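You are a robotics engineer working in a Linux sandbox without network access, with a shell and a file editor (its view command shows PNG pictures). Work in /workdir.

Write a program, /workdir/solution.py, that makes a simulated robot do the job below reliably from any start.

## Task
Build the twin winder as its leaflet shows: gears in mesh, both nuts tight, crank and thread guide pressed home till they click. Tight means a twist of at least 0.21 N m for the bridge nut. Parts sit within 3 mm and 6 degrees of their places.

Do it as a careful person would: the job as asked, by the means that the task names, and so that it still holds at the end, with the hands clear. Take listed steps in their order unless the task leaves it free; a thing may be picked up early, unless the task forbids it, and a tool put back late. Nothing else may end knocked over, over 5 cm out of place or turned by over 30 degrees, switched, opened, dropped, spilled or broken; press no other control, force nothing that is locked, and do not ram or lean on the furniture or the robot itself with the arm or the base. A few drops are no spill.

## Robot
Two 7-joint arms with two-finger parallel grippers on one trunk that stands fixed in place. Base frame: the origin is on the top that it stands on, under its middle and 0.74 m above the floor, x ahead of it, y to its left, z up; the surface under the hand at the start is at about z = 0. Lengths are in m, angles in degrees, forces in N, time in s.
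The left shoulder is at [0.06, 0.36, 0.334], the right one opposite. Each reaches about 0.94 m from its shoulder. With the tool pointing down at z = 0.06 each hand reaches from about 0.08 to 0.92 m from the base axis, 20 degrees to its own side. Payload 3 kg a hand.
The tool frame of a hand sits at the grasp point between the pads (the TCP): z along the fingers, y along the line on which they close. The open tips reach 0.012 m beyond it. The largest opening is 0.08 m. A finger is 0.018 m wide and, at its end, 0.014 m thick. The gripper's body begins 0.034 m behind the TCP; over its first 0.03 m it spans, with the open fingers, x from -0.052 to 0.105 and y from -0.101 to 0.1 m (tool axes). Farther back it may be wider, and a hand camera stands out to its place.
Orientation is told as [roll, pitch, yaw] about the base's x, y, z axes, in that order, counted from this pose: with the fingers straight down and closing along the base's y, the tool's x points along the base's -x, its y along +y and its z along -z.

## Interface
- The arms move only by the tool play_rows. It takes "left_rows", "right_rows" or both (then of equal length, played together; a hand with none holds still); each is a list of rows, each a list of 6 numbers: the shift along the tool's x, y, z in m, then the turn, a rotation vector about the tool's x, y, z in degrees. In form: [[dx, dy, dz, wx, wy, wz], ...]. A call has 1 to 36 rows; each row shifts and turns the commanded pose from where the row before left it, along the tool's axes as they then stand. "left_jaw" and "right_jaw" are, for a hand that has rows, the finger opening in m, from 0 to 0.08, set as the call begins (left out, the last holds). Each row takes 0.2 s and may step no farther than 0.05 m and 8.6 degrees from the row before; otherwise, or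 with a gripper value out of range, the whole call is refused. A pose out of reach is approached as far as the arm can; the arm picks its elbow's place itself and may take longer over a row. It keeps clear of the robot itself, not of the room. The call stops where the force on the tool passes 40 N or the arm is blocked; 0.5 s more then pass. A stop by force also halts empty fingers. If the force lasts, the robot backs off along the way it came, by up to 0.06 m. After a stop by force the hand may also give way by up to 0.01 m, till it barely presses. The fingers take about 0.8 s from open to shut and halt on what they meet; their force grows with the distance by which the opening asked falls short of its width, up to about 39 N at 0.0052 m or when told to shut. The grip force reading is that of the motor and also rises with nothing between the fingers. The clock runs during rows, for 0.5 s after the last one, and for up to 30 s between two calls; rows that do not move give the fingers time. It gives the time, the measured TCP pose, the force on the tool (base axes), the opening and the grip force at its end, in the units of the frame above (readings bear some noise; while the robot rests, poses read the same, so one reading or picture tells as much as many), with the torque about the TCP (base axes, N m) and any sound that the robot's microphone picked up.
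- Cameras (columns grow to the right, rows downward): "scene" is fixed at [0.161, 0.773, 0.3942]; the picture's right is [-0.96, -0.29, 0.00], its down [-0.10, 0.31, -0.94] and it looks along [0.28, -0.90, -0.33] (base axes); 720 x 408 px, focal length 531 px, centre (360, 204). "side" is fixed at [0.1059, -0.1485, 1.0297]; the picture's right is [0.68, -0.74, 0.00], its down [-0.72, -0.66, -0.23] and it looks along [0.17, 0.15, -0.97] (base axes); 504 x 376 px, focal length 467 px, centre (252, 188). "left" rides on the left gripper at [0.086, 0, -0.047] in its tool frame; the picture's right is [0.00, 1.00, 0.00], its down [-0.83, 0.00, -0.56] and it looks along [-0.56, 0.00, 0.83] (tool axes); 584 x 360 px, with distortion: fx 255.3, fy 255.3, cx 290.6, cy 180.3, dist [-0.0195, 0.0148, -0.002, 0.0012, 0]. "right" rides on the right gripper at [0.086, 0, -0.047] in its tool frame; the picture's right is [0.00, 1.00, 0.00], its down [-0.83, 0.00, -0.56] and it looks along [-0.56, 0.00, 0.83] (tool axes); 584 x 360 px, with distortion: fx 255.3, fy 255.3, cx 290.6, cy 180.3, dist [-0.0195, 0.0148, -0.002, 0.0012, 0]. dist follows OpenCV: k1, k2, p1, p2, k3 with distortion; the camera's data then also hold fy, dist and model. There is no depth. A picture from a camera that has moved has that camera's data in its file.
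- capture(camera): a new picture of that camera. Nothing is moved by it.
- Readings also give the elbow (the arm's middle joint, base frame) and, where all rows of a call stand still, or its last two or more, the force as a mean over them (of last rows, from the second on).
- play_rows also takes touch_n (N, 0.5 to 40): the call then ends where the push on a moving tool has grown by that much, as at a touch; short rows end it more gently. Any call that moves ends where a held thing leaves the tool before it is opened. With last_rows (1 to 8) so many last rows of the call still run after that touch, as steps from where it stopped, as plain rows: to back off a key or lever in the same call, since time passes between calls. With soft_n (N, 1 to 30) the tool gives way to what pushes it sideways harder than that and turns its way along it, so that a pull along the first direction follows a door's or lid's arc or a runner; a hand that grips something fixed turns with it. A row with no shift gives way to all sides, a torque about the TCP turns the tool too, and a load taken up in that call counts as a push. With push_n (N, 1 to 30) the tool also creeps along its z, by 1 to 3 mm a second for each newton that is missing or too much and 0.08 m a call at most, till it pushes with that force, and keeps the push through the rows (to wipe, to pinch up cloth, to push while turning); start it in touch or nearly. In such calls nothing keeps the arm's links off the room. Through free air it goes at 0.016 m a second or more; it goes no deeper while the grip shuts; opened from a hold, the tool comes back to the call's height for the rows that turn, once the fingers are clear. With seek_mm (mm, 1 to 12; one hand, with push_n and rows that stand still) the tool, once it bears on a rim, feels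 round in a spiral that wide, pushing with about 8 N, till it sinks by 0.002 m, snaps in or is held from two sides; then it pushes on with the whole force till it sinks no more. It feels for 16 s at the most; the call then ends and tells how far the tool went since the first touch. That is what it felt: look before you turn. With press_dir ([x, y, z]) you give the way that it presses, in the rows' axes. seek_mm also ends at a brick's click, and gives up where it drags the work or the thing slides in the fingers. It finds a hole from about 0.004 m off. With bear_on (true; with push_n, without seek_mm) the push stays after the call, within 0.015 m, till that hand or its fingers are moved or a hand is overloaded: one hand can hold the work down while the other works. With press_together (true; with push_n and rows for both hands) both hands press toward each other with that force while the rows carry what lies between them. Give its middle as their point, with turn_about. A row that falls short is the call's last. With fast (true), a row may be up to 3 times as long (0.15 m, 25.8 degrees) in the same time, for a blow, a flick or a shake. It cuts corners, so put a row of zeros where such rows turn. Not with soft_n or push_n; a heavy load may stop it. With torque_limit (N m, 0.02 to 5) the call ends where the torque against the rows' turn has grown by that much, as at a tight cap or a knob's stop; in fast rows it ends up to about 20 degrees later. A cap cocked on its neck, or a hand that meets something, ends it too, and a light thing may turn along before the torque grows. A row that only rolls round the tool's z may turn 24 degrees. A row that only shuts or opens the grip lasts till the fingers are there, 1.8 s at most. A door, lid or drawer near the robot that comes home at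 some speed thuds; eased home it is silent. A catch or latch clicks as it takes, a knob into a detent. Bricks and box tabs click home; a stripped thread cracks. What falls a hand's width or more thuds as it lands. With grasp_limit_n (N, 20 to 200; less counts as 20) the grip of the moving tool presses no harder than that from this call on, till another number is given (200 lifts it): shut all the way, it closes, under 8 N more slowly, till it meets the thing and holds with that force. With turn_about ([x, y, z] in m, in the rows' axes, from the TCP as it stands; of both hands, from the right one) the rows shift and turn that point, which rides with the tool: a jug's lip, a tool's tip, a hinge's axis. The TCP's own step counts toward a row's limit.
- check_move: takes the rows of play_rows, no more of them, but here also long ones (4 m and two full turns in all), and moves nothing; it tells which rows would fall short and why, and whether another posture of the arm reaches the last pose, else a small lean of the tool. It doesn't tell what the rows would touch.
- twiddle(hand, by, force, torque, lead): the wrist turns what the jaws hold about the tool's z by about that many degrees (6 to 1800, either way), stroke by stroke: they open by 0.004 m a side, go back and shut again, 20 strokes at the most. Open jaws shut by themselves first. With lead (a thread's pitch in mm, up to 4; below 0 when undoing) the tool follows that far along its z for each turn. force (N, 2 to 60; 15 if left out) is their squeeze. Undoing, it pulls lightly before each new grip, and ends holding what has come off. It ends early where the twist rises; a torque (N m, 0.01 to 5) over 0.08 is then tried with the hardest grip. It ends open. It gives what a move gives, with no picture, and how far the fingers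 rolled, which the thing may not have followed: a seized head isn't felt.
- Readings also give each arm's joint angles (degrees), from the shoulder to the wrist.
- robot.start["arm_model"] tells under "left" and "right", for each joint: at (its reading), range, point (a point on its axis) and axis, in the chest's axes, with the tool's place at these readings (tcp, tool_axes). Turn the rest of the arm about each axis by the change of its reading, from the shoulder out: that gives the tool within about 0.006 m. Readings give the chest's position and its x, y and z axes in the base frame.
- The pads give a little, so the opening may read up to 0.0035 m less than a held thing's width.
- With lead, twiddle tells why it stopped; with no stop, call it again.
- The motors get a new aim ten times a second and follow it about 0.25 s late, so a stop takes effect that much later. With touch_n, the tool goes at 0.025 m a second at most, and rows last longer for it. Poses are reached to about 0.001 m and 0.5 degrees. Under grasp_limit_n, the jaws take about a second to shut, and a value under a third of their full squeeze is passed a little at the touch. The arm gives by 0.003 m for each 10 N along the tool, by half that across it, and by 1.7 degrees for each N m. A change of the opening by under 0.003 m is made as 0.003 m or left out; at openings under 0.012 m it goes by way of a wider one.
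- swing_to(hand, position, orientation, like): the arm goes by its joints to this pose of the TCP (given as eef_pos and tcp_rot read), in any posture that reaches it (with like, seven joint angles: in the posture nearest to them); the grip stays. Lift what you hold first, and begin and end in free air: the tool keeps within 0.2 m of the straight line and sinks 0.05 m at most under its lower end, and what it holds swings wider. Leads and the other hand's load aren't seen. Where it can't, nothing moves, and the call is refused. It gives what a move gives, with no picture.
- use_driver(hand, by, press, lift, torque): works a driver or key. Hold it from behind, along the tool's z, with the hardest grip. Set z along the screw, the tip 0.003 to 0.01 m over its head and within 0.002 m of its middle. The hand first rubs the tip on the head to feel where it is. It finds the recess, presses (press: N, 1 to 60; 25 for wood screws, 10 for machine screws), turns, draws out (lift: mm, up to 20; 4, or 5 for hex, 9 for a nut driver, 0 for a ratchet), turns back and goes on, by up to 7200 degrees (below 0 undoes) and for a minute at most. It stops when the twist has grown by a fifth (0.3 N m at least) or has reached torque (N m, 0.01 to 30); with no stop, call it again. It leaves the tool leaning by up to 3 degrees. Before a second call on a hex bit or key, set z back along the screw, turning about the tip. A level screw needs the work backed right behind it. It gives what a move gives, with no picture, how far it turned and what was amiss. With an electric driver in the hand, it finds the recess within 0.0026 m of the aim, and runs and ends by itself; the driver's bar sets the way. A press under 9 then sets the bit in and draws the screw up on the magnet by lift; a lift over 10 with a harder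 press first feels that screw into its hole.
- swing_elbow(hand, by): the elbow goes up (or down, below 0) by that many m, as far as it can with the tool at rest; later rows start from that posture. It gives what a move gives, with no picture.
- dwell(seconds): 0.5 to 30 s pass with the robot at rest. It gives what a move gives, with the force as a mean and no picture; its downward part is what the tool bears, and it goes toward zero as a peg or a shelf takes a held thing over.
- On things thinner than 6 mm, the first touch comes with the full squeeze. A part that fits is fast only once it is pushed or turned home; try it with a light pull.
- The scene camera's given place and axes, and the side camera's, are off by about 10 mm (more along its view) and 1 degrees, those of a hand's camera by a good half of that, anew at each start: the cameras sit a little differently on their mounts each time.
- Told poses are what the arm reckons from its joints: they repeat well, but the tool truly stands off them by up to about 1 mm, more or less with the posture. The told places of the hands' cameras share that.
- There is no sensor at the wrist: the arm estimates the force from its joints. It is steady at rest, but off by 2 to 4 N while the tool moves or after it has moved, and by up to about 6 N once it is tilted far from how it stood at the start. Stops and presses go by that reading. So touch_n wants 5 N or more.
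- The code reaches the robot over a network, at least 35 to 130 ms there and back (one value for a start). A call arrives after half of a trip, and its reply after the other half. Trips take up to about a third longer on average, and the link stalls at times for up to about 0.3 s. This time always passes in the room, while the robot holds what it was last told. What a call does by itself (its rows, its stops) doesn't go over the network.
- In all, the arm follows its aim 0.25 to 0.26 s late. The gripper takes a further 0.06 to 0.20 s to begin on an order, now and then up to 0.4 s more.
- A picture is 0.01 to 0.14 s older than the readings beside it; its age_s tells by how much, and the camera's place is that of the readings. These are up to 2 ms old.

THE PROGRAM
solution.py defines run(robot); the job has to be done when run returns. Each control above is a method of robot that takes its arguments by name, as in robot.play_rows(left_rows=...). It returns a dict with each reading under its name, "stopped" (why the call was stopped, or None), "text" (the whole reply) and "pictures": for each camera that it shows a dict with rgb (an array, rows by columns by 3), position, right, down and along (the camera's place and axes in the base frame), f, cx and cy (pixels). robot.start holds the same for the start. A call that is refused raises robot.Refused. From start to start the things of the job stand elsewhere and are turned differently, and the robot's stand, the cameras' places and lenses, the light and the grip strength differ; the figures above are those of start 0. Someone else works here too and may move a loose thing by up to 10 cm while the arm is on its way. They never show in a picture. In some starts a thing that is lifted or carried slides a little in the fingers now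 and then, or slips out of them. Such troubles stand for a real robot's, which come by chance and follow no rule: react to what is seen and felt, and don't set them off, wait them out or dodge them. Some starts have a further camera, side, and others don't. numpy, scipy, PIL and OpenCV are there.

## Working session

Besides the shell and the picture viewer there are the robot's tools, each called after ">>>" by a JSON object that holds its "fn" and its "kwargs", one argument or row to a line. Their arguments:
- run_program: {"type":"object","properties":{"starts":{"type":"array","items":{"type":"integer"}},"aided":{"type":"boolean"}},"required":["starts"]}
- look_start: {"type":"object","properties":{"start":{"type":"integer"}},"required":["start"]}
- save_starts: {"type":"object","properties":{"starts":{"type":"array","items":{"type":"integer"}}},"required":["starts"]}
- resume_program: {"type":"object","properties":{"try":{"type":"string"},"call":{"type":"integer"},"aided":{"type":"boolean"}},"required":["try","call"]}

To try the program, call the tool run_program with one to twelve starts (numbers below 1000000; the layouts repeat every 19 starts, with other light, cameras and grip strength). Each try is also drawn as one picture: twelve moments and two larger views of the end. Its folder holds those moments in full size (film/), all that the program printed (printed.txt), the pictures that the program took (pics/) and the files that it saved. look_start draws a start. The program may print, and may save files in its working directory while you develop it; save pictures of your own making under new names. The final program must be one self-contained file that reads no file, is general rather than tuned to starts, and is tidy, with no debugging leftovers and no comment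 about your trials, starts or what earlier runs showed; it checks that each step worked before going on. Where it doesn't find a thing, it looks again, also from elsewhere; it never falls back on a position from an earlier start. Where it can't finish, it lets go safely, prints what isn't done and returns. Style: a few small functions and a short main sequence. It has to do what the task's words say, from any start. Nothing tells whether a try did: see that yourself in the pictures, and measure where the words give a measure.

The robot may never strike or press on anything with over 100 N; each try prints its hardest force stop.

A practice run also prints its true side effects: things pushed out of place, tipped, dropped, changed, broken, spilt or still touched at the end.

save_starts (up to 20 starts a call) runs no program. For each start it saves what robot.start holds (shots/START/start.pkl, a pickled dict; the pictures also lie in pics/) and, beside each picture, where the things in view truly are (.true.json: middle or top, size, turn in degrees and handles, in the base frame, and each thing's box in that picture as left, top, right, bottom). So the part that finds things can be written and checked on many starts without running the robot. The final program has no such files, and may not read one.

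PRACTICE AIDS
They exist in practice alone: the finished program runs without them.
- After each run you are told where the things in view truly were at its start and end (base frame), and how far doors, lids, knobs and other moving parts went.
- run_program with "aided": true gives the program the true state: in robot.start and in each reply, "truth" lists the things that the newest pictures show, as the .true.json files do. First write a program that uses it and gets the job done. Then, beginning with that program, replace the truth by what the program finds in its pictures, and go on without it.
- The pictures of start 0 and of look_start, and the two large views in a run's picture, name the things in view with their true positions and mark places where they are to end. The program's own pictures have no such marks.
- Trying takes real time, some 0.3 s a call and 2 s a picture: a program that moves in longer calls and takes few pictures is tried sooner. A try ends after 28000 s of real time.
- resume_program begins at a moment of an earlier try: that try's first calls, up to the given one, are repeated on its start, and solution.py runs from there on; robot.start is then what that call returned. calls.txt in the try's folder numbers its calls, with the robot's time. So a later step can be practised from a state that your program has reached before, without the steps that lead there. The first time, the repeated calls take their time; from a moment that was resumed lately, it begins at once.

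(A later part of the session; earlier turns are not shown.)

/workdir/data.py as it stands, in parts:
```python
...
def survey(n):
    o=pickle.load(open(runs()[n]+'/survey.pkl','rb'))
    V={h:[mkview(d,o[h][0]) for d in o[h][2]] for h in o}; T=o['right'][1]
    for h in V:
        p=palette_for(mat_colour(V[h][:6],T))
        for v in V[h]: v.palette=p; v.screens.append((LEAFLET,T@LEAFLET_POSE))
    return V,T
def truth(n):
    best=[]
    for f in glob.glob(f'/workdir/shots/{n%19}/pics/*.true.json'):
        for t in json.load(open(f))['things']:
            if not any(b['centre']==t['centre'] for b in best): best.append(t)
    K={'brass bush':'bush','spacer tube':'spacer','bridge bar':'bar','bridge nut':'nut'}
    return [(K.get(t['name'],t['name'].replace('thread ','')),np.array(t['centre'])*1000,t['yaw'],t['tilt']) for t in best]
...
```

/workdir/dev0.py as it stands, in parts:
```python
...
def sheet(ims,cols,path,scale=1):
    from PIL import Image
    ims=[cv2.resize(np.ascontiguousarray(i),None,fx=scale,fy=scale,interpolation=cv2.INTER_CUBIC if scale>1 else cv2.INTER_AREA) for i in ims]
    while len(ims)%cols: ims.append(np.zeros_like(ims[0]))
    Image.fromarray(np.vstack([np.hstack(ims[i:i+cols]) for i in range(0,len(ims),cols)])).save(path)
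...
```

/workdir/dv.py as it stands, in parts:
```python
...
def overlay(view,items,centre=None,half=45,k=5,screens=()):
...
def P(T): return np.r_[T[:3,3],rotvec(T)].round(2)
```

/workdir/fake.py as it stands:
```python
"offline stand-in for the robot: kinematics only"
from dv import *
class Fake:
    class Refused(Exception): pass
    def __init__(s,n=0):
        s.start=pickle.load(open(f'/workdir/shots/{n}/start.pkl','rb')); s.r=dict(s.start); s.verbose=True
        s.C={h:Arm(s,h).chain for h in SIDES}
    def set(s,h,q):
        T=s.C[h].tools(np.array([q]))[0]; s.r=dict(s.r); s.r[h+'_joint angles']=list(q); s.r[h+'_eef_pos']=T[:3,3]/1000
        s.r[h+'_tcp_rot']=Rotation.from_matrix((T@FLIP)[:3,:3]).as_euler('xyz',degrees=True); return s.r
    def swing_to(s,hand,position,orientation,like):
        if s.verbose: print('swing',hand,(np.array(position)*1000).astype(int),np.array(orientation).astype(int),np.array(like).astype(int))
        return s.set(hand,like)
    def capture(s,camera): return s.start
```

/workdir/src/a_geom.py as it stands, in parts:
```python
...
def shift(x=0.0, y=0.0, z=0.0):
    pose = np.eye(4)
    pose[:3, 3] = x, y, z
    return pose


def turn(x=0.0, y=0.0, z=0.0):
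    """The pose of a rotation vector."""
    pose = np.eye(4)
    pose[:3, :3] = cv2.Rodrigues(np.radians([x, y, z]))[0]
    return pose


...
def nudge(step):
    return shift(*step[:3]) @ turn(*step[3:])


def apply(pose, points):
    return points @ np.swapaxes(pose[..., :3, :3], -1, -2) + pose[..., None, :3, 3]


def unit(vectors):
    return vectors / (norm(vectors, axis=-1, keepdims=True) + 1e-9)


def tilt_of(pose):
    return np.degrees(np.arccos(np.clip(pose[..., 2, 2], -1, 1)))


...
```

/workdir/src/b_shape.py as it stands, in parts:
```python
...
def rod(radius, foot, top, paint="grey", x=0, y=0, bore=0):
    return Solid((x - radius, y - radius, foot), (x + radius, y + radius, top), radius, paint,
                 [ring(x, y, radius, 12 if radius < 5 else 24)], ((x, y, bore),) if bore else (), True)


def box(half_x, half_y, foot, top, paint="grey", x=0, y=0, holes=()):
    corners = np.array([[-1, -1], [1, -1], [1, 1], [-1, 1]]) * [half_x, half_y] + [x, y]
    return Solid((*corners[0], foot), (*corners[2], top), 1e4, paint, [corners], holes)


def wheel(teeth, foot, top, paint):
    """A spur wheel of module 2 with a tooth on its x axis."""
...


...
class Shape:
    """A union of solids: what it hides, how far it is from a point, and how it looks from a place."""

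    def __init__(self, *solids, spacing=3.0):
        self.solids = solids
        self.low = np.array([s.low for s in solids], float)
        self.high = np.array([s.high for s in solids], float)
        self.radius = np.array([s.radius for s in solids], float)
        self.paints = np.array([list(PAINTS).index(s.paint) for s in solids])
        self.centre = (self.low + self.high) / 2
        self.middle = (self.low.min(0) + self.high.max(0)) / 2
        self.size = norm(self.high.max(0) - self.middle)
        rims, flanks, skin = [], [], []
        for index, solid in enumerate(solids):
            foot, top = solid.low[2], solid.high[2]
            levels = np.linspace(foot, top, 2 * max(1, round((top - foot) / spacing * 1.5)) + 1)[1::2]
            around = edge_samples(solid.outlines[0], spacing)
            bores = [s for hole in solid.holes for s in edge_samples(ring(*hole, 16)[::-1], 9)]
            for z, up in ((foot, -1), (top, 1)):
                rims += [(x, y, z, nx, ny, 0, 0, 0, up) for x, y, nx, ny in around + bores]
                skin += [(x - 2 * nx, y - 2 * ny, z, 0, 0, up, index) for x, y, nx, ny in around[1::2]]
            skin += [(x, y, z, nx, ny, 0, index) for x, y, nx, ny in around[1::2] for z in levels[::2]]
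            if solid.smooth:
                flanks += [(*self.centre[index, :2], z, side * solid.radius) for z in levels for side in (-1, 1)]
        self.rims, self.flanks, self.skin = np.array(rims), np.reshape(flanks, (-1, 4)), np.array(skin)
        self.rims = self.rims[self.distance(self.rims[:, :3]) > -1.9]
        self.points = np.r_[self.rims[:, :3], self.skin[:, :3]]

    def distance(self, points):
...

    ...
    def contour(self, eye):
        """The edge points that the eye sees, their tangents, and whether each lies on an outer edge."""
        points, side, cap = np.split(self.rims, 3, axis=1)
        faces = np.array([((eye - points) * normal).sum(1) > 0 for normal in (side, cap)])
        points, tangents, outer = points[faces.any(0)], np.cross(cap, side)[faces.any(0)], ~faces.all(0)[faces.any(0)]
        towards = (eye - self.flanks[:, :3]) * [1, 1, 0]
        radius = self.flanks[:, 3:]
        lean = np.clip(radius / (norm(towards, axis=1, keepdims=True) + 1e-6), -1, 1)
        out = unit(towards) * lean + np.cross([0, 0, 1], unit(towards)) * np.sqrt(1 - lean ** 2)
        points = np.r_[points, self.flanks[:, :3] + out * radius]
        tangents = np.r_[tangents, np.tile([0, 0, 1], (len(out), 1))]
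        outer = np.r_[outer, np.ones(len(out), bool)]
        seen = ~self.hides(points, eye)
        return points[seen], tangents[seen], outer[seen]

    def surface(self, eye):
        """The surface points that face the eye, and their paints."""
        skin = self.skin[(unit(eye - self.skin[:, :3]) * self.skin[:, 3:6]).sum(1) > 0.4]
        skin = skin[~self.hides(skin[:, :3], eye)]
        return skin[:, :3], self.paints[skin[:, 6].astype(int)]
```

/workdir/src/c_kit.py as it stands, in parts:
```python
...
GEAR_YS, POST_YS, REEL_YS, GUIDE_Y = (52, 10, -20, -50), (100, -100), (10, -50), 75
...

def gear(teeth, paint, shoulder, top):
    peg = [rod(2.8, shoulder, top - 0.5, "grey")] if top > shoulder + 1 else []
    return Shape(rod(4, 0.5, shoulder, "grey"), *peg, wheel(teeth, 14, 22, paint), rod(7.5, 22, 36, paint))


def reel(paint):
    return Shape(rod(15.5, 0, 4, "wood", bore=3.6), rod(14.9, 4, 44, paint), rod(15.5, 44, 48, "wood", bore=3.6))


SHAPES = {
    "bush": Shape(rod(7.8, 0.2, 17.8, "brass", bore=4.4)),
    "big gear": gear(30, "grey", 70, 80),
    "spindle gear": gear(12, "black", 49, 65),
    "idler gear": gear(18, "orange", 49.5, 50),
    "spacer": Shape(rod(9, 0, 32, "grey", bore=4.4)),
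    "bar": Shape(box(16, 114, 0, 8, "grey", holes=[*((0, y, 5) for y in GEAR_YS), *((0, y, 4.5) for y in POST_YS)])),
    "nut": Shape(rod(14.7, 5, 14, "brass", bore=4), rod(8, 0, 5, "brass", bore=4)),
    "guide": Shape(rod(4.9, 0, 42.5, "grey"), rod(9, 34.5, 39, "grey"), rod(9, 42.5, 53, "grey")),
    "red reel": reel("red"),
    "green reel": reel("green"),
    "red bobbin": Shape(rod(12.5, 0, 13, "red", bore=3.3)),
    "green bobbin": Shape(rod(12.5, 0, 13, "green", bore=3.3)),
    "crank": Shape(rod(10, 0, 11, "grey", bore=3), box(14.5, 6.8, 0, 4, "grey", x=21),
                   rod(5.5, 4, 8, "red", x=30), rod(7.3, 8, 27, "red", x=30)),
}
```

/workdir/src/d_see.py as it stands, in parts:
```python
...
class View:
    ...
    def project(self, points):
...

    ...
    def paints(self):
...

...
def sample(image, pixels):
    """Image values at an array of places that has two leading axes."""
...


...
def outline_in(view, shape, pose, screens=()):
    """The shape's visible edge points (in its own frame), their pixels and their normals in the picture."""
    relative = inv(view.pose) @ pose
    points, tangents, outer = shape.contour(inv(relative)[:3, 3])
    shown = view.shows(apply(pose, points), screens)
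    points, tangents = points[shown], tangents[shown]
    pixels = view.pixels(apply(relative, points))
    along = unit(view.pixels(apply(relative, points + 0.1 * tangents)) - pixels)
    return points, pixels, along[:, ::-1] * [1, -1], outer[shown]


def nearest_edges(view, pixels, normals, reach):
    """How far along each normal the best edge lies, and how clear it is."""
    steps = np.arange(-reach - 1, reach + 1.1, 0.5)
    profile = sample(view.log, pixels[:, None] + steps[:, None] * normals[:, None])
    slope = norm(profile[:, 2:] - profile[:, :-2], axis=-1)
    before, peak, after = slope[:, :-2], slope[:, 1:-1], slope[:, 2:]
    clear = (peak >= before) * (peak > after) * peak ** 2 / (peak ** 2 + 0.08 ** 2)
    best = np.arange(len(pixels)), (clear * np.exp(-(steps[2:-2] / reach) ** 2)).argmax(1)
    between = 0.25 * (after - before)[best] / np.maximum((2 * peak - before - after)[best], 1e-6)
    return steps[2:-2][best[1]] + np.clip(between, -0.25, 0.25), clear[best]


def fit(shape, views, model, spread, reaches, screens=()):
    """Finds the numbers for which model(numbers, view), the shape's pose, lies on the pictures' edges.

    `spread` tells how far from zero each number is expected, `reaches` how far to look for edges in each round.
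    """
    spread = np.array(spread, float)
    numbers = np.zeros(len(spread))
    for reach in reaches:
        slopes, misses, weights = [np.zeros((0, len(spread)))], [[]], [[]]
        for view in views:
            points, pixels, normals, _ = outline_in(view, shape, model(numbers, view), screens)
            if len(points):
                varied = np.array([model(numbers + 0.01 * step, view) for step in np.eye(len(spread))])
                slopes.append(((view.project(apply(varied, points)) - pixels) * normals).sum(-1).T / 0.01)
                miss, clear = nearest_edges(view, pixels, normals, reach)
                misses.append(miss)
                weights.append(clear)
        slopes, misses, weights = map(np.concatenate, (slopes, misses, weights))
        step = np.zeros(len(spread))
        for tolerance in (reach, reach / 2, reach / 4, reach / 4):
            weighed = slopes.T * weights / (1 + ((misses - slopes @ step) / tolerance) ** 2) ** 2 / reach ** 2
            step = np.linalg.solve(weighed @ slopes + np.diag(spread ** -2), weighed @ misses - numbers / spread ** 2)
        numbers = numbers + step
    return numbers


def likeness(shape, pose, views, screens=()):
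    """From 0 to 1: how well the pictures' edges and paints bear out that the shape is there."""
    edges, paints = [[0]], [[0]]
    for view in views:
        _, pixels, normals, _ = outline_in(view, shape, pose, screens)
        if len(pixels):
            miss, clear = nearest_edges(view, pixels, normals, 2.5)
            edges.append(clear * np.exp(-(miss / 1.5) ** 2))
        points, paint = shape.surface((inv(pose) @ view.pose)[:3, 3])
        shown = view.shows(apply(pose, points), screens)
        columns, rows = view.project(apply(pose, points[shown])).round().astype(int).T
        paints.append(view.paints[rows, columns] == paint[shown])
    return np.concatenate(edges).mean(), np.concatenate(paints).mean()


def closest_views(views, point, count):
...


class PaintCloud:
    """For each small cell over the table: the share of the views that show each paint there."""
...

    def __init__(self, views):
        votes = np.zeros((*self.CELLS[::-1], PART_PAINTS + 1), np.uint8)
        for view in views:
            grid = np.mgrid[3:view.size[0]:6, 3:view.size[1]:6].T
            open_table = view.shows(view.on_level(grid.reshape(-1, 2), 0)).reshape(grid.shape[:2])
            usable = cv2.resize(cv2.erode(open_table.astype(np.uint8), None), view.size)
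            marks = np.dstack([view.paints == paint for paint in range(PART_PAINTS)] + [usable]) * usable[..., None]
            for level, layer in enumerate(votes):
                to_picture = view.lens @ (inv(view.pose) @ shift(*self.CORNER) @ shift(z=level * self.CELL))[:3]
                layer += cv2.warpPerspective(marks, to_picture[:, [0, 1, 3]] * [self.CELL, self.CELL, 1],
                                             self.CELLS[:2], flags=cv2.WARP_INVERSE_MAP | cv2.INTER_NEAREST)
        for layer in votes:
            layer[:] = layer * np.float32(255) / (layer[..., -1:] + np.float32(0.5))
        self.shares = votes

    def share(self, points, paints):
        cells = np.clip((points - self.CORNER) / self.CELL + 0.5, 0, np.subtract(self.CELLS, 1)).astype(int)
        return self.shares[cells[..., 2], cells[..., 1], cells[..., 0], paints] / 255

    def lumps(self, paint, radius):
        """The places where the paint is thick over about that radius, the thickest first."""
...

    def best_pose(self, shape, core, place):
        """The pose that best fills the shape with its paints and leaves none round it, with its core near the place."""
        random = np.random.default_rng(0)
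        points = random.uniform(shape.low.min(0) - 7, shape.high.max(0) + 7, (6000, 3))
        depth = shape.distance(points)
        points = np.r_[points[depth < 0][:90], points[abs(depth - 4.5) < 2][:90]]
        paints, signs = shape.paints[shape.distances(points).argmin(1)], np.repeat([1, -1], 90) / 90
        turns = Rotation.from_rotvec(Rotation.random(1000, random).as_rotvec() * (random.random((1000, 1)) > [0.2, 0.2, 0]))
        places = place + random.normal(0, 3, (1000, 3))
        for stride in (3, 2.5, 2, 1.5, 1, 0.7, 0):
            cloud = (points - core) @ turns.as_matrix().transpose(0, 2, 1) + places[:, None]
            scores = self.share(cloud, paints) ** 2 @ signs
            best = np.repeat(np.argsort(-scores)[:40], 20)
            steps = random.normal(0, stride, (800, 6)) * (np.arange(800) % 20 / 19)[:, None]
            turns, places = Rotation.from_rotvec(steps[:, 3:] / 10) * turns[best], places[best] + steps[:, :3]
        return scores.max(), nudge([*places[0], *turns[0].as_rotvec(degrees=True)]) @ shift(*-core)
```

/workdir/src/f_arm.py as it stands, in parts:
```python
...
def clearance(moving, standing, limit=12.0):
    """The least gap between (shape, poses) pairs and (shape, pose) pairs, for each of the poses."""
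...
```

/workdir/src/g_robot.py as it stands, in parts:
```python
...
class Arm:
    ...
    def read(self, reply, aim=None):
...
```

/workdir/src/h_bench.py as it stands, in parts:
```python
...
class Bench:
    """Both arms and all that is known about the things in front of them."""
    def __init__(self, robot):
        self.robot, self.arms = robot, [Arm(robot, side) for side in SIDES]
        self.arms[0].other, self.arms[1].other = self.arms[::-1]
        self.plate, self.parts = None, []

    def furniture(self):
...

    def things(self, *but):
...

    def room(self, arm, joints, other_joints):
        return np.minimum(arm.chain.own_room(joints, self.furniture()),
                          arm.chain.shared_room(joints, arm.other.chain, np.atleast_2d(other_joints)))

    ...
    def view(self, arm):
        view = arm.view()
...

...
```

View /workdir/v/a.png

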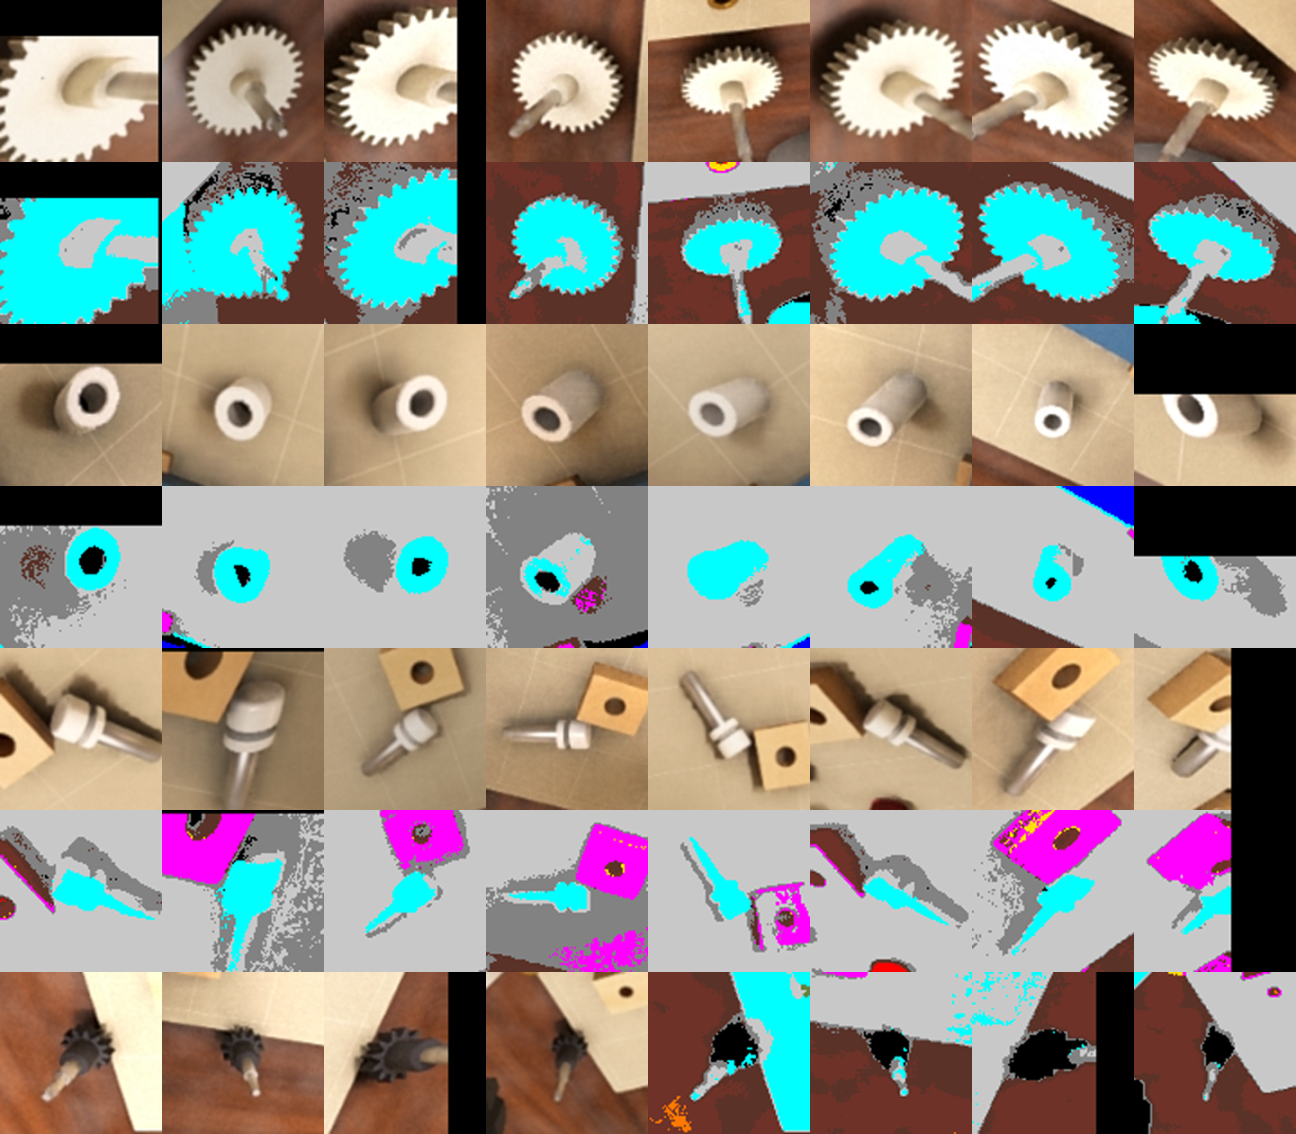

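```bash
cd /workdir && python3 - <<'EOF'
s=open('src/d_see.py').read()
i=s.index('    def best_pose(')
s=s[:i]+'''    def poses(self, shape, core, place, turns, ground):
        """For each turn, how well and where the shape's upper faces match the paints when it rests near the place."""
        skin = shape.skin[np.linspace(0, len(shape.skin) - 1, 90).astype(int)]
        points = apply(turns, skin[:, :3] - skin[:, 3:6] - core)
        weights = np.clip(apply(turns, skin[:, 3:6])[..., 2] + 0.3, 0, 1)[:, None]
        steps = np.array([(x, y, 0) for x in (0, -1, 1, -2, 2) for y in (0, -1, 1, -2, 2)])
        places = np.tile(place, (len(turns), 1))
        for stride in (shape.size / 5, 2.5, 1):
            places = places[:, None] + stride * steps
            cloud = places[:, :, None] + points[:, None]
            places[..., 2] += (ground(cloud) - cloud[..., 2]).max(-1) + 1
            shares = self.share(places[:, :, None] + points[:, None], shape.paints[skin[:, 6].astype(int)])
            scores = (shares * weights).sum(-1) / weights.sum(-1)
            places = places[np.arange(len(turns)), scores.argmax(1)]
        return scores.max(1), [shift(*place) @ turned @ shift(*-core) for place, turned in zip(places, turns)]
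'''
s=s.replace("0.08 ** 2","0.05 ** 2")
s=s.replace('''        points, paint = shape.surface((inv(pose) @ view.pose)[:3, 3])''','''        points, paint = shape.surface((inv(pose) @ view.pose)[:3, 3], pose[2, :3])''')
open('src/d_see.py','w').write(s)
s=open('src/b_shape.py').read()
s=s.replace('''    def surface(self, eye):
        """The surface points that face the eye, and their paints."""
        skin = self.skin[(unit(eye - self.skin[:, :3]) * self.skin[:, 3:6]).sum(1) > 0.4]''','''    def surface(self, eye, up):
        """The surface points that face both the eye and the light from above, and their paints."""
        normals = self.skin[:, 3:6]
        skin = self.skin[((unit(eye - self.skin[:, :3]) * normals).sum(1) > 0.3) & (normals @ up > 0.3)]''')
open('src/b_shape.py','w').write(s)
s=open('src/h_bench.py').read()
s=s.replace('''    def room(self''','''    def ground(self, points):
        """The height of the table, the mat or a holder under each point."""
        x, y, _ = np.moveaxis(apply(inv(self.plate), points), -1, 0)
        return np.max([high[2] * ((x > low[0]) & (x < high[0]) & (y > low[1]) & (y < high[1]))
                       for shape in (MAT, HOLDERS) for low, high in zip(shape.low, shape.high)], 0)

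    def room(self''')
open('src/h_bench.py','w').write(s)
EOF
cat > t8.py <<'EOF'
from data import *
from fake import Fake
TEETH={'big gear':30,'idler gear':18,'spindle gear':12}
def settle(k,pose,vs,b):
    sh=SHAPES[k]
    for reaches in([5,4,3],[2.5,2,1.5]):
        if k in TEETH: pose=max((pose@turn(z=i*360/TEETH[k]/5) for i in range(5)),key=lambda p:likeness(sh,p,vs[:3])[0])
        up=tilt_of(pose)%179<3
        c=shift(*apply(pose,sh.middle[None])[0])
        m=lambda x,v=None: c@nudge(x)@inv(c)@pose
        pose=m(fit(sh,vs,m,[3,3,.3,.2,.2,10] if up else [3,3,2,10,10,10],reaches))
    return pose
n=int(sys.argv[1]); t=time.time()
V,T=survey(n); V=V['left']+V['right']; b=Bench(Fake(n)); b.plate=T
C=PaintCloud(V); tr=truth(n)
for k,sh in SHAPES.items():
    if k=='bar': continue
    i=np.prod(sh.high-sh.low,1).argmax() if k!='crank' else 3
    L=C.lumps(sh.paints[i],sh.radius[i]); print(k,len(L),round(time.time()-t,1))
    for p in L:
        if p[2]>55 or PLATE.distance(apply(inv(T),p[None]))[0]<8 or SHAPES['bar'].distance(apply(inv(T@shift(125,0,19)),p[None]))[0]<8: continue
        H=[]
        for tilt in range(0,181,30):
          for roll in ((0,90,180,270) if k=='crank' and tilt%180 else (0,)):
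            s,poses=C.poses(sh,sh.centre[i],p,np.array([turn(z=a)@turn(y=tilt)@turn(z=roll) for a in range(0,360 if tilt%180 or k=='crank' else 1,15)]),b.ground)
            H.append((s.max(),tilt,poses[s.argmax()]))
        H=[h for j,h in enumerate(sorted(H,key=lambda h:-h[0])) if (j<3 or h[1]==0) and h[0]>.4]
        R=[]
        for s,tilt,pose in H:
            vs=closest_views(V,p,6); q=settle(k,pose,vs,b); R.append((likeness(sh,q,vs),s,tilt,q))
        if not R: continue
        l,s,tilt,q=max(R,key=lambda r:r[0][0]); c=apply(q,sh.middle[None])[0]
        d,tk,tt=min((norm(c-b),a,tt) for a,b,_,tt in tr)
        print('   ',c.round(),round(s,2),tilt,int(tilt_of(q)),np.array(l),*((tk,round(d,1),tt) if d<25 else ()))
EOF
python3 t8.py 0
```

```text
bush 6 3.6
    [ 465. -188.   18.] 0.84 0 0 [0.32 0.85]
    [489. 181.  18.] 0.85 180 179 [0.78 0.96] bush 1.0 0
    [430. 164.  18.] 0.85 0 0 [0.82 0.81] bush 0.7 0
    [ 343. -213.   17.] 0.78 90 92 [0.22 0.74] nut 5.3 0
    [355. 144.  18.] 0.74 0 0 [0.79 0.82] bush 0.6 0
    [237.  97.  18.] 0.67 180 179 [0.79 0.38] bush 0.4 0
big gear 11 6.7
    [151.  90.  40.] 0.6 0 0 [0.7  0.93] big gear 0.4 0
spindle gear 5 8.5
    [150. 212.  11.] 0.57 90 93 [0.51 0.49] spindle gear 1.9 104
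    [499. 261.  41.] 0.4 0 0 [0.59 0.49] spindle gear 11.6 0
idler gear 1 10.3
    [306. 299.  33.] 0.53 0 0 [0.59 0.53] idler gear 2.9 0
spacer 21 11.1
    [165.  93.  15.] 0.92 120 121 [0.35 0.93]
    [ 366. -305.   18.] 0.69 90 90 [0.4  0.62]
    [131.  83.  17.] 0.83 60 59 [0.34 0.73]
    [ 295. -184.   25.] 0.61 0 0 [0.61 0.99] spacer 0.7 0
    [238. -90.  25.] 0.57 0 0 [0.67 0.95] spacer 0.8 0
    [477. 314.  22.] 0.47 120 125 [0.22 0.43]
nut 6 14.6
    [ 468. -190.   16.] 0.83 0 0 [0.67 0.79]
    [ 344. -208.   16.] 0.76 0 0 [0.68 0.74] nut 0.5 0
    [483. 178.  23.] 0.6 90 88 [0.44 0.68] bush 9.4 0
    [425. 157.  24.] 0.53 120 122 [0.38 0.44] bush 10.4 0
    [356. 139.  21.] 0.46 150 150 [0.39 0.49] bush 5.3 0
    [236.  97.  16.] 0.43 0 0 [0.3  0.12] bush 2.3 0
guide 30 17.1
    [459. -13.  36.] 0.82 0 0 [0.25 0.69] bar 15.5 0
    [173.  90.  27.] 0.59 0 0 [0.3  0.48]
    [ 359. -312.   18.] 0.65 90 88 [0.59 0.72]
    [458. -52.  35.] 0.78 0 0 [0.2  0.66]
    [136.  83.  23.] 0.78 120 118 [0.3 0.7] big gear 23.8 0
    [ 294. -174.   35.] 0.51 150 150 [0.27 0.36] spacer 14.4 0
    [243. -84.  35.] 0.47 150 153 [0.29 0.37] spacer 12.4 0
    [ -48. -573.   21.] 0.49 120 122 [0.73 0.56]
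    [477. 316.  24.] 0.44 60 57 [0.22 0.45]
    [463. 321.  17.] 0.43 90 90 [0.23 0.45]
red reel 3 22.3
    [ 248. -396.   24.] 0.49 0 0 [0.66 0.92] red reel 0.4 0
green reel 2 23.0
    [ 312. -412.   15.] 0.67 90 89 [0.74 0.91] green reel 0.4 90
red bobbin 3 23.5
    [ 247. -398.    7.] 0.87 0 0 [0.36 0.99] red reel 17.6 0
    [ 295. -250.   15.] 0.79 180 179 [0.68 0.91] red bobbin 0.8 0
    [ 482. -337.   21.] 0.42 120 121 [0.46 0.45]
green bobbin 2 24.6
    [ 315. -422.   12.] 0.83 90 80 [0.35 0.97] green reel 10.3 90
    [ 182. -315.   12.] 0.74 30 32 [0.72 0.92] green bobbin 2.6 36
crank 3 25.5
    [ 249. -393.   31.] 0.51 90 89 [0.4  0.65] red reel 8.1 0
    [ 295. -248.   32.] 0.51 90 89 [0.27 0.56] red bobbin 16.4 0
    [ 463. -332.   17.] 0.41 90 89 [0.49 0.55]
```

```bash
cd /workdir && python3 - <<'EOF'
s=open('src/d_see.py').read()
i=s.index('    def poses(')
s=s[:i]+'''    def rise(self, points):
        """How far each set of points has to go up to rest on the ground."""
        return (self.ground[self.cells(points)[1:]] - points[..., 2]).max(-1)

    def best_pose(self, shape, place, turns):
        """The resting pose near the place in which the shape's upper faces best match the paints, and how well."""
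        skin = shape.skin[np.linspace(0, len(shape.skin) - 1, 80).astype(int)]
        turns = turns @ shift(*-shape.centre[0])
        points = apply(turns, skin[:, :3] - skin[:, 3:6])[:, None]
        rims = apply(turns, shape.rims[::3, :3])[:, None]
        weights = np.clip(turns[:, None, 2, :3] @ skin[:, 3:6].T + 0.3, 0, 1)
        places = np.tile(place, (len(turns), 1))
        for stride in (shape.radius[0] / 3, 1.5):
            places = places[:, None] + stride * flat_grid(2)
            places[..., 2] += self.rise(places[:, :, None] + rims)
            shares = self.shares[(*self.cells(places[:, :, None] + points), shape.paints[skin[:, 6].astype(int)])]
            scores = (shares * weights).sum(-1) / weights.sum(-1) / 255
            places = places[np.arange(len(turns)), scores.argmax(1)]
        best = scores.max(1).argmax()
        return scores.max(), shift(*places[best]) @ turns[best]


def flat_grid(count):
    return np.mgrid[-count:count + 1, -count:count + 1, :1].reshape(3, -1).T.astype(float)


def best_shift(shape, pose, views, offsets, screens=()):
    """The pose, shifted by that offset which puts most of its outline on edges."""
    scores = np.zeros(len(offsets))
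    for view in views:
        points, _, normals = outline_in(view, shape, pose, screens)
        if len(points):
            pixels = view.project(apply(pose, points) + offsets[:, None])
            across, along = (((sample(view.log, pixels + step) - sample(view.log, pixels - step)) ** 2).sum(-1)
                             for step in (normals, normals[:, ::-1] * [1, -1]))
            scores += (across / (across + 4 * along + 0.1 ** 2)).sum(1)
    return shift(*offsets[np.argmax(scores - 1e-3 * norm(offsets, axis=1))]) @ pose
'''
s=s.replace('''    def share(self, points, paints):
        cells = np.clip((points - self.CORNER) / self.CELL + 0.5, 0, np.subtract(self.CELLS, 1)).astype(int)
        return self.shares[cells[..., 2], cells[..., 1], cells[..., 0], paints] / 255
''','''    def cells(self, points):
        cells = np.clip((points - self.CORNER) / self.CELL + 0.5, 0, np.subtract(self.CELLS, 1)).astype(int)
        return cells[..., 2], cells[..., 1], cells[..., 0]
''').replace('''    def __init__(self, views):
''','''    def __init__(self, views, ground):
        self.ground = ground(np.mgrid[:self.CELLS[0], :self.CELLS[1], :1].T[0] * self.CELL + self.CORNER)
''').replace("np.float32(0.5))","np.float32(1))")
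s=s.replace("points, tangents, outer = shape.contour","points, tangents = shape.contour").replace("[1, -1], outer[shown]","[1, -1]").replace("points, pixels, normals, _ = outline_in","points, pixels, normals = outline_in").replace("_, pixels, normals, _ = outline_in","_, pixels, normals = outline_in")
s=s.replace("    return np.concatenate(edges).mean(), np.concatenate(paints).mean()","    return np.concatenate(edges).mean() * min(1, 0.5 + 1.2 * np.concatenate(paints).mean())").replace("edges, paints = [[0]], [[0]]","edges, paints = [np.zeros(5)], [[0]]")
open('src/d_see.py','w').write(s)
s=open('src/b_shape.py').read()
s=s.replace('''"""The edge points that the eye sees, their tangents, and whether each lies on an outer edge."""''','''"""The edge points that the eye sees, and their tangents."""''')
s=s.replace('''        faces = np.array([((eye - points) * normal).sum(1) > 0 for normal in (side, cap)])
        points, tangents, outer = points[faces.any(0)], np.cross(cap, side)[faces.any(0)], ~faces.all(0)[faces.any(0)]
''','''        faces = np.any([((eye - points) * normal).sum(1) > 0 for normal in (side, cap)], 0)
        points, tangents = points[faces], np.cross(cap, side)[faces]
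''').replace('''        outer = np.r_[outer, np.ones(len(out), bool)]
''','').replace("tangents[seen], outer[seen]","tangents[seen]")
s=s.replace('''    def __init__(self, *solids, spacing=3.0):
        self.solids = solids
''','''    def __init__(self, *solids, spacing=3.0, period=0, reversible=False):
        self.period, self.reversible = period, reversible
''').replace('''    """A union of solids: what it hides, how far it is from a point, and how it looks from a place."""
''','''    """A union of solids, the most striking one first.

    It looks the same after a turn by `period` about its axis (0: after any), and upside down if `reversible`.
    """
''')
open('src/b_shape.py','w').write(s)
s=open('src/c_kit.py').read()
i=s.index('def gear(')
s=s[:i]+'''def gear(teeth, paint, shoulder, top):
    peg = [rod(2.8, shoulder, top - 0.5)] if top > shoulder + 1 else []
    return Shape(wheel(teeth, 14, 22, paint), rod(7.5, 22, 36, paint), rod(4, 0.3, shoulder), *peg, period=360 / teeth)


def reel(paint):
    return Shape(rod(14.9, 4, 44, paint), rod(15.5, 0, 4, "wood", bore=3.6), rod(15.5, 44, 48, "wood", bore=3.6),
                 reversible=True)


SHAPES = {
    "bush": Shape(rod(7.8, 0.2, 17.8, "brass", bore=4.4), reversible=True),
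    "big gear": gear(30, "grey", 70, 80),
    "spindle gear": gear(12, "black", 49, 65),
    "idler gear": gear(18, "orange", 49.5, 50),
    "spacer": Shape(rod(9, 0, 32, bore=4.4), reversible=True),
    "bar": Shape(box(16, 114, 0, 8, holes=[*((0, y, 5) for y in GEAR_YS), *((0, y, 4.5) for y in POST_YS)]), period=360),
    "nut": Shape(rod(14.7, 5, 14, "brass", bore=4), rod(8, 0, 5, "brass", bore=4)),
    "guide": Shape(rod(9, 42.5, 53), rod(9, 34.5, 39), rod(4.9, 0, 42.5)),
    "red reel": reel("red"),
    "green reel": reel("green"),
    "red bobbin": Shape(rod(12.5, 0, 13, "red", bore=3.3), reversible=True),
    "green bobbin": Shape(rod(12.5, 0, 13, "green", bore=3.3), reversible=True),
    "crank": Shape(rod(7.3, 8, 27, "red", x=30), rod(5.5, 4, 8, "red", x=30), rod(10, 0, 11, bore=3),
                   box(14.5, 6.8, 0, 4, x=21), period=360),
}
KINDS = ["bush"] * 4 + ["big gear", "spindle gear", "idler gear", "spindle gear", "spacer", "spacer", "bar", "nut", "nut", "guide", "red reel", "green reel", "red bobbin", "green bobbin", "crank"]


class Part:
    """A piece of the kit. Its pose is None while it is not known."""

    def __init__(self, kind):
        self.kind, self.shape = kind, SHAPES[kind]
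        self.pose = self.in_hand = None
        self.fitted = False
'''
open('src/c_kit.py','w').write(s)
s=open('src/h_bench.py').read()
s=s.replace("self.plate, self.parts = None, []","self.plate, self.parts = None, [Part(kind) for kind in KINDS]")
open('src/h_bench.py','w').write(s)
s=open('src/i_survey.py').read()
s+='''

def middle_of(shape, pose):
    return apply(pose, shape.middle[None])[0]


def settle(shape, pose, views, screens=()):
    """The pose of a resting part, refined on the pictures' edges."""
    for reaches in ([4, 3, 3], [2.5, 2, 1.5]):
        if 0 < shape.period < 90:
            phases = [pose @ turn(z=shape.period * i / 5) for i in range(5)]
            pose = max(phases, key=lambda phase: likeness(shape, phase, views[:3], screens))
        if shape.reversible and tilt_of(pose) > 90:
            pose = pose @ shift(*shape.middle) @ FLIP @ shift(*-shape.middle)
        pivot = shift(*middle_of(shape, pose))
        spread = [3, 3, 0.3, 0.1, 0.1, 10] if tilt_of(pose) < 1 else [3, 3, 2, 15, 15, 15]
        found = fit(shape, views, lambda x, _: pivot @ nudge(x) @ inv(pivot) @ pose, spread, reaches, screens)
        pose = pivot @ nudge(found) @ inv(pivot) @ pose
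    return pose


def sightings(bench, shape, cloud, views, tilts):
    """The poses with these tilts in which the shape may lie where nothing else is known, with their likeness."""
    for place in cloud.lumps(shape.paints[0], min(shape.radius[0], 25)):
        known = [(other, pose) for other, pose in bench.things()[1:] + bench.furniture()[1:5]
                 if other.distance(apply(inv(pose), place[None]))[0] < 70]
        close = closest_views(views, place, 6)
        if len(close) < 2 or place[2] > 60 or any(other.distance(apply(inv(pose), place[None]))[0] < 2 for other, pose in known):
            continue
        guesses = [cloud.best_pose(shape, place, np.array([turn(z=yaw) @ turn(y=tilt) @ turn(z=roll) for yaw in
                                                           range(0, 360 if tilt % 180 or shape.period > 90 else 1, 15)]))
                   for tilt in tilts for roll in range(0, 360 if tilt % 180 and shape.period > 90 else 1, 90)]
        for match, pose in sorted(guesses, key=lambda guess: -guess[0])[:4]:
            if match > 0.22:
                offsets = 1.5 * flat_grid(7)
                offsets[:, 2] = cloud.rise(apply(pose, shape.rims[:, :3]) + offsets[:, None])
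                pose = settle(shape, best_shift(shape, pose, close, offsets, known), close, known)
                yield likeness(shape, pose, close, known), pose


def recognise(bench, views):
    """Finds the parts whose poses are not known: those that stand upright first, as most do."""
    cloud = PaintCloud(views, bench.ground)
    found = []
    for tilts, least in (([0], 0.6), ([90], 0.62), ([25, 45, 65, 105, 120, 145, 180], 0.45)):
        for shape in {part.shape for part in bench.parts if part.pose is None}:
            found += [(*sighting, shape) for sighting in sightings(bench, shape, cloud, views, tilts)]
        for score, pose, shape in sorted(found, key=lambda sighting: -sighting[0]):
            missing = [part for part in bench.parts if part.pose is None and part.shape is shape]
            if missing and score > least and clearance([(shape, pose[None])], bench.things()[3:])[0] > -2.5:
                missing[0].pose = pose; missing[0].score = score
    return found
'''
open('src/i_survey.py','w').write(s)
EOF
cat > t8.py <<'EOF'
from data import *
from fake import Fake
for n in map(int,sys.argv[1:]):
    t=time.time()
    V,T=survey(n); V=V['left']+V['right']; b=Bench(Fake(n%19)); b.plate=T
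    f=recognise(b,V); tr=truth(n); o=[]
    for p in b.parts:
        if p.pose is None: o.append(f'MISSING {p.kind} {max([s for s,_,sh in f if sh is p.shape]+[0]):.2f}'); continue
        c=middle_of(p.shape,p.pose); m=[(norm(c-x),tt) for a,x,_,tt in tr if a==p.kind]
        if m and not(p.kind=='nut' and min(m)[0]>30):
            d,tt=min(m)
            if d>1.6 or abs(tt-tilt_of(p.pose))>4 or p.score<.6: o.append(f'{p.kind} d{d:.1f} t{tilt_of(p.pose):.0f}/{tt} s{p.score:.2f}')
        else: o.append(f'{p.kind} t{tilt_of(p.pose):.0f} s{p.score:.2f}')
    false=[s for s,pose,sh in f if clearance([(sh,pose[None])],b.things()[3:])[0]>-2.5]
    print(n,round(time.time()-t),'; '.join(o),'| false',round(max(false+[0]),2),flush=True)
    pickle.dump((T,[(p.kind,p.pose) for p in b.parts]),open(f'v/found{n}.pkl','wb'))
EOF
export OMP_NUM_THREADS=1 OPENBLAS_NUM_THREADS=1; python3 t8.py 0 1 2 3 4 5 6 7 & python3 t8.py 8 9 10 11 12 13 14; wait
```

```text
0 23 nut t0 s0.67; guide t87 s0.57; green bobbin d1.9 t36/36 s0.75; crank t90 s0.69 | false 0.81
8 31 bar d30.2 t0/0 s0.57; nut t0 s0.81; guide t64 s0.67; crank t90 s0.73 | false 0.87
9 26 bar d30.6 t0/0 s0.51; nut t0 s0.78; guide t85 s0.75; crank t49 s0.75 | false 0.86
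1 38 bar d31.6 t0/0 s0.55; nut t0 s0.73; guide t71 s0.71; crank t88 s0.71 | false 0.83
2 26 bar d29.9 t0/0 s0.53; nut t0 s0.83; guide t85 s0.74; crank t90 s0.74 | false 0.84
10 53 bar d30.0 t0/0 s0.47; nut t0 s0.68; nut t0 s0.68; guide t84 s0.71; red reel d2.2 t0/0 s0.60; green reel d1.1 t0/0 s0.59; red bobbin d0.6 t0/0 s0.54; crank t90 s0.68 | false 0.8
3 37 bar d31.1 t0/0 s0.52; nut t0 s0.69; guide t87 s0.60; crank t89 s0.61 | false 0.75
11 29 bar d29.8 t0/0 s0.48; nut t0 s0.75; guide t82 s0.67; crank t91 s0.71 | false 0.81
12 35 bar d9.2 t0/0 s0.54; nut t0 s0.76; guide t86 s0.67; red reel d1.7 t90/90 s0.72; crank t113 s0.57 | false 0.85
4 52 MISSING bar 0.44; nut t0 s0.69; guide t88 s0.61; green bobbin d3.3 t30/32 s0.76; crank t121 s0.58 | false 0.79
5 28 MISSING big gear 0.42; nut t0 s0.77; guide t83 s0.65; green reel d1.9 t90/90 s0.79; crank t89 s0.71 | false 0.87
13 34 bush d1.8 t0/0 s0.83; nut t0 s0.82; guide t83 s0.67; red reel d1.7 t89/90 s0.78; crank t91 s0.70 | false 0.86
14 20 idler gear d7.0 t123/121 s0.47; nut t0 s0.73; guide t84 s0.73; crank t96 s0.52 | false 0.81
6 55 MISSING big gear 0.37; bar d29.5 t0/0 s0.50; nut t0 s0.75; guide t81 s0.55; red reel d1.6 t90/90 s0.72; crank t86 s0.64 | false 0.8
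7 42 bar d0.7 t178/0 s0.79; nut t0 s0.74; guide t91 s0.65; crank t116 s0.69 | false 0.79
```

```bash
cd /workdir && cat > t9.py <<'EOF'
from data import *
from fake import Fake
ims=[]
for a in sys.argv[1:]:
    n,k=a.split(':'); n=int(n); k=k.replace('_',' ')
    V,T=survey(n); V=V['left']+V['right']; b=Bench(Fake(n%19)); b.plate=T
    F=pickle.load(open(f'v/found{n}.pkl','rb'))[1]
    pose=[p for kk,p in F if kk==k][0]
    if pose is None:
        for p,(_,q) in zip(b.parts,F): p.pose=q
        C=PaintCloud(V,b.ground); print(C.lumps(SHAPES[k].paints[0],25))
        s,pose=max(sightings(b,SHAPES[k],C,V,[0,25,45]),key=lambda s:s[0]); print(s,P(pose),[t for t in truth(n) if t[0]==k])
        c=[t for t in truth(n) if t[0]==k][0][1]
    else: c=middle_of(SHAPES[k],pose)
    ims+=[overlay(v,[(SHAPES[k],pose)],c,40,3) for v in closest_views(V,c,6)]
sheet(ims,6,'v/a.png')
EOF
python3 t9.py 5:big_gear 6:big_gear 14:crank 12:crank 14:idler_gear
```

```text
[[ 417.5  -192.5    27.83]
 [ 420.    -40.     22.7 ]
 [ 417.5  -122.5    27.07]
 [ 185.    -97.5    29.72]
 [ -60.   -640.     59.01]
 [ 415.   -547.5    15.17]
 [ 637.5   155.     49.6 ]
 [ 165.   -450.     39.74]
 [ 335.   -332.5    28.64]
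 [ -60.   -560.     74.26]
 [ -60.    557.5    78.64]
 [ 467.5  -295.     25.77]]
0.42156905683196966 [ 181.71 -104.24    8.74   -0.01    0.     -1.09] [('big gear', array([ 180., -101.,   49.]), 5.0, 0)]
[[ 467.5     7.5    29.02]
 [ 467.5   -92.5    27.43]
 [ 467.5    57.5    25.56]
 [ 252.5   190.     27.2 ]
 [ 480.    300.     13.84]
 [ 395.   -640.     74.96]
 [ 440.   -370.     23.75]
 [ 292.5  -182.5    34.9 ]
 [ 240.    -65.     36.92]
 [ 637.5   297.5    77.2 ]
 [ -60.   -575.     54.36]]
0.3709249297652852 [246.81 188.57  10.93   0.     0.     6.75] [('big gear', array([246., 184.,  46.]), 28.0, 26)]
```

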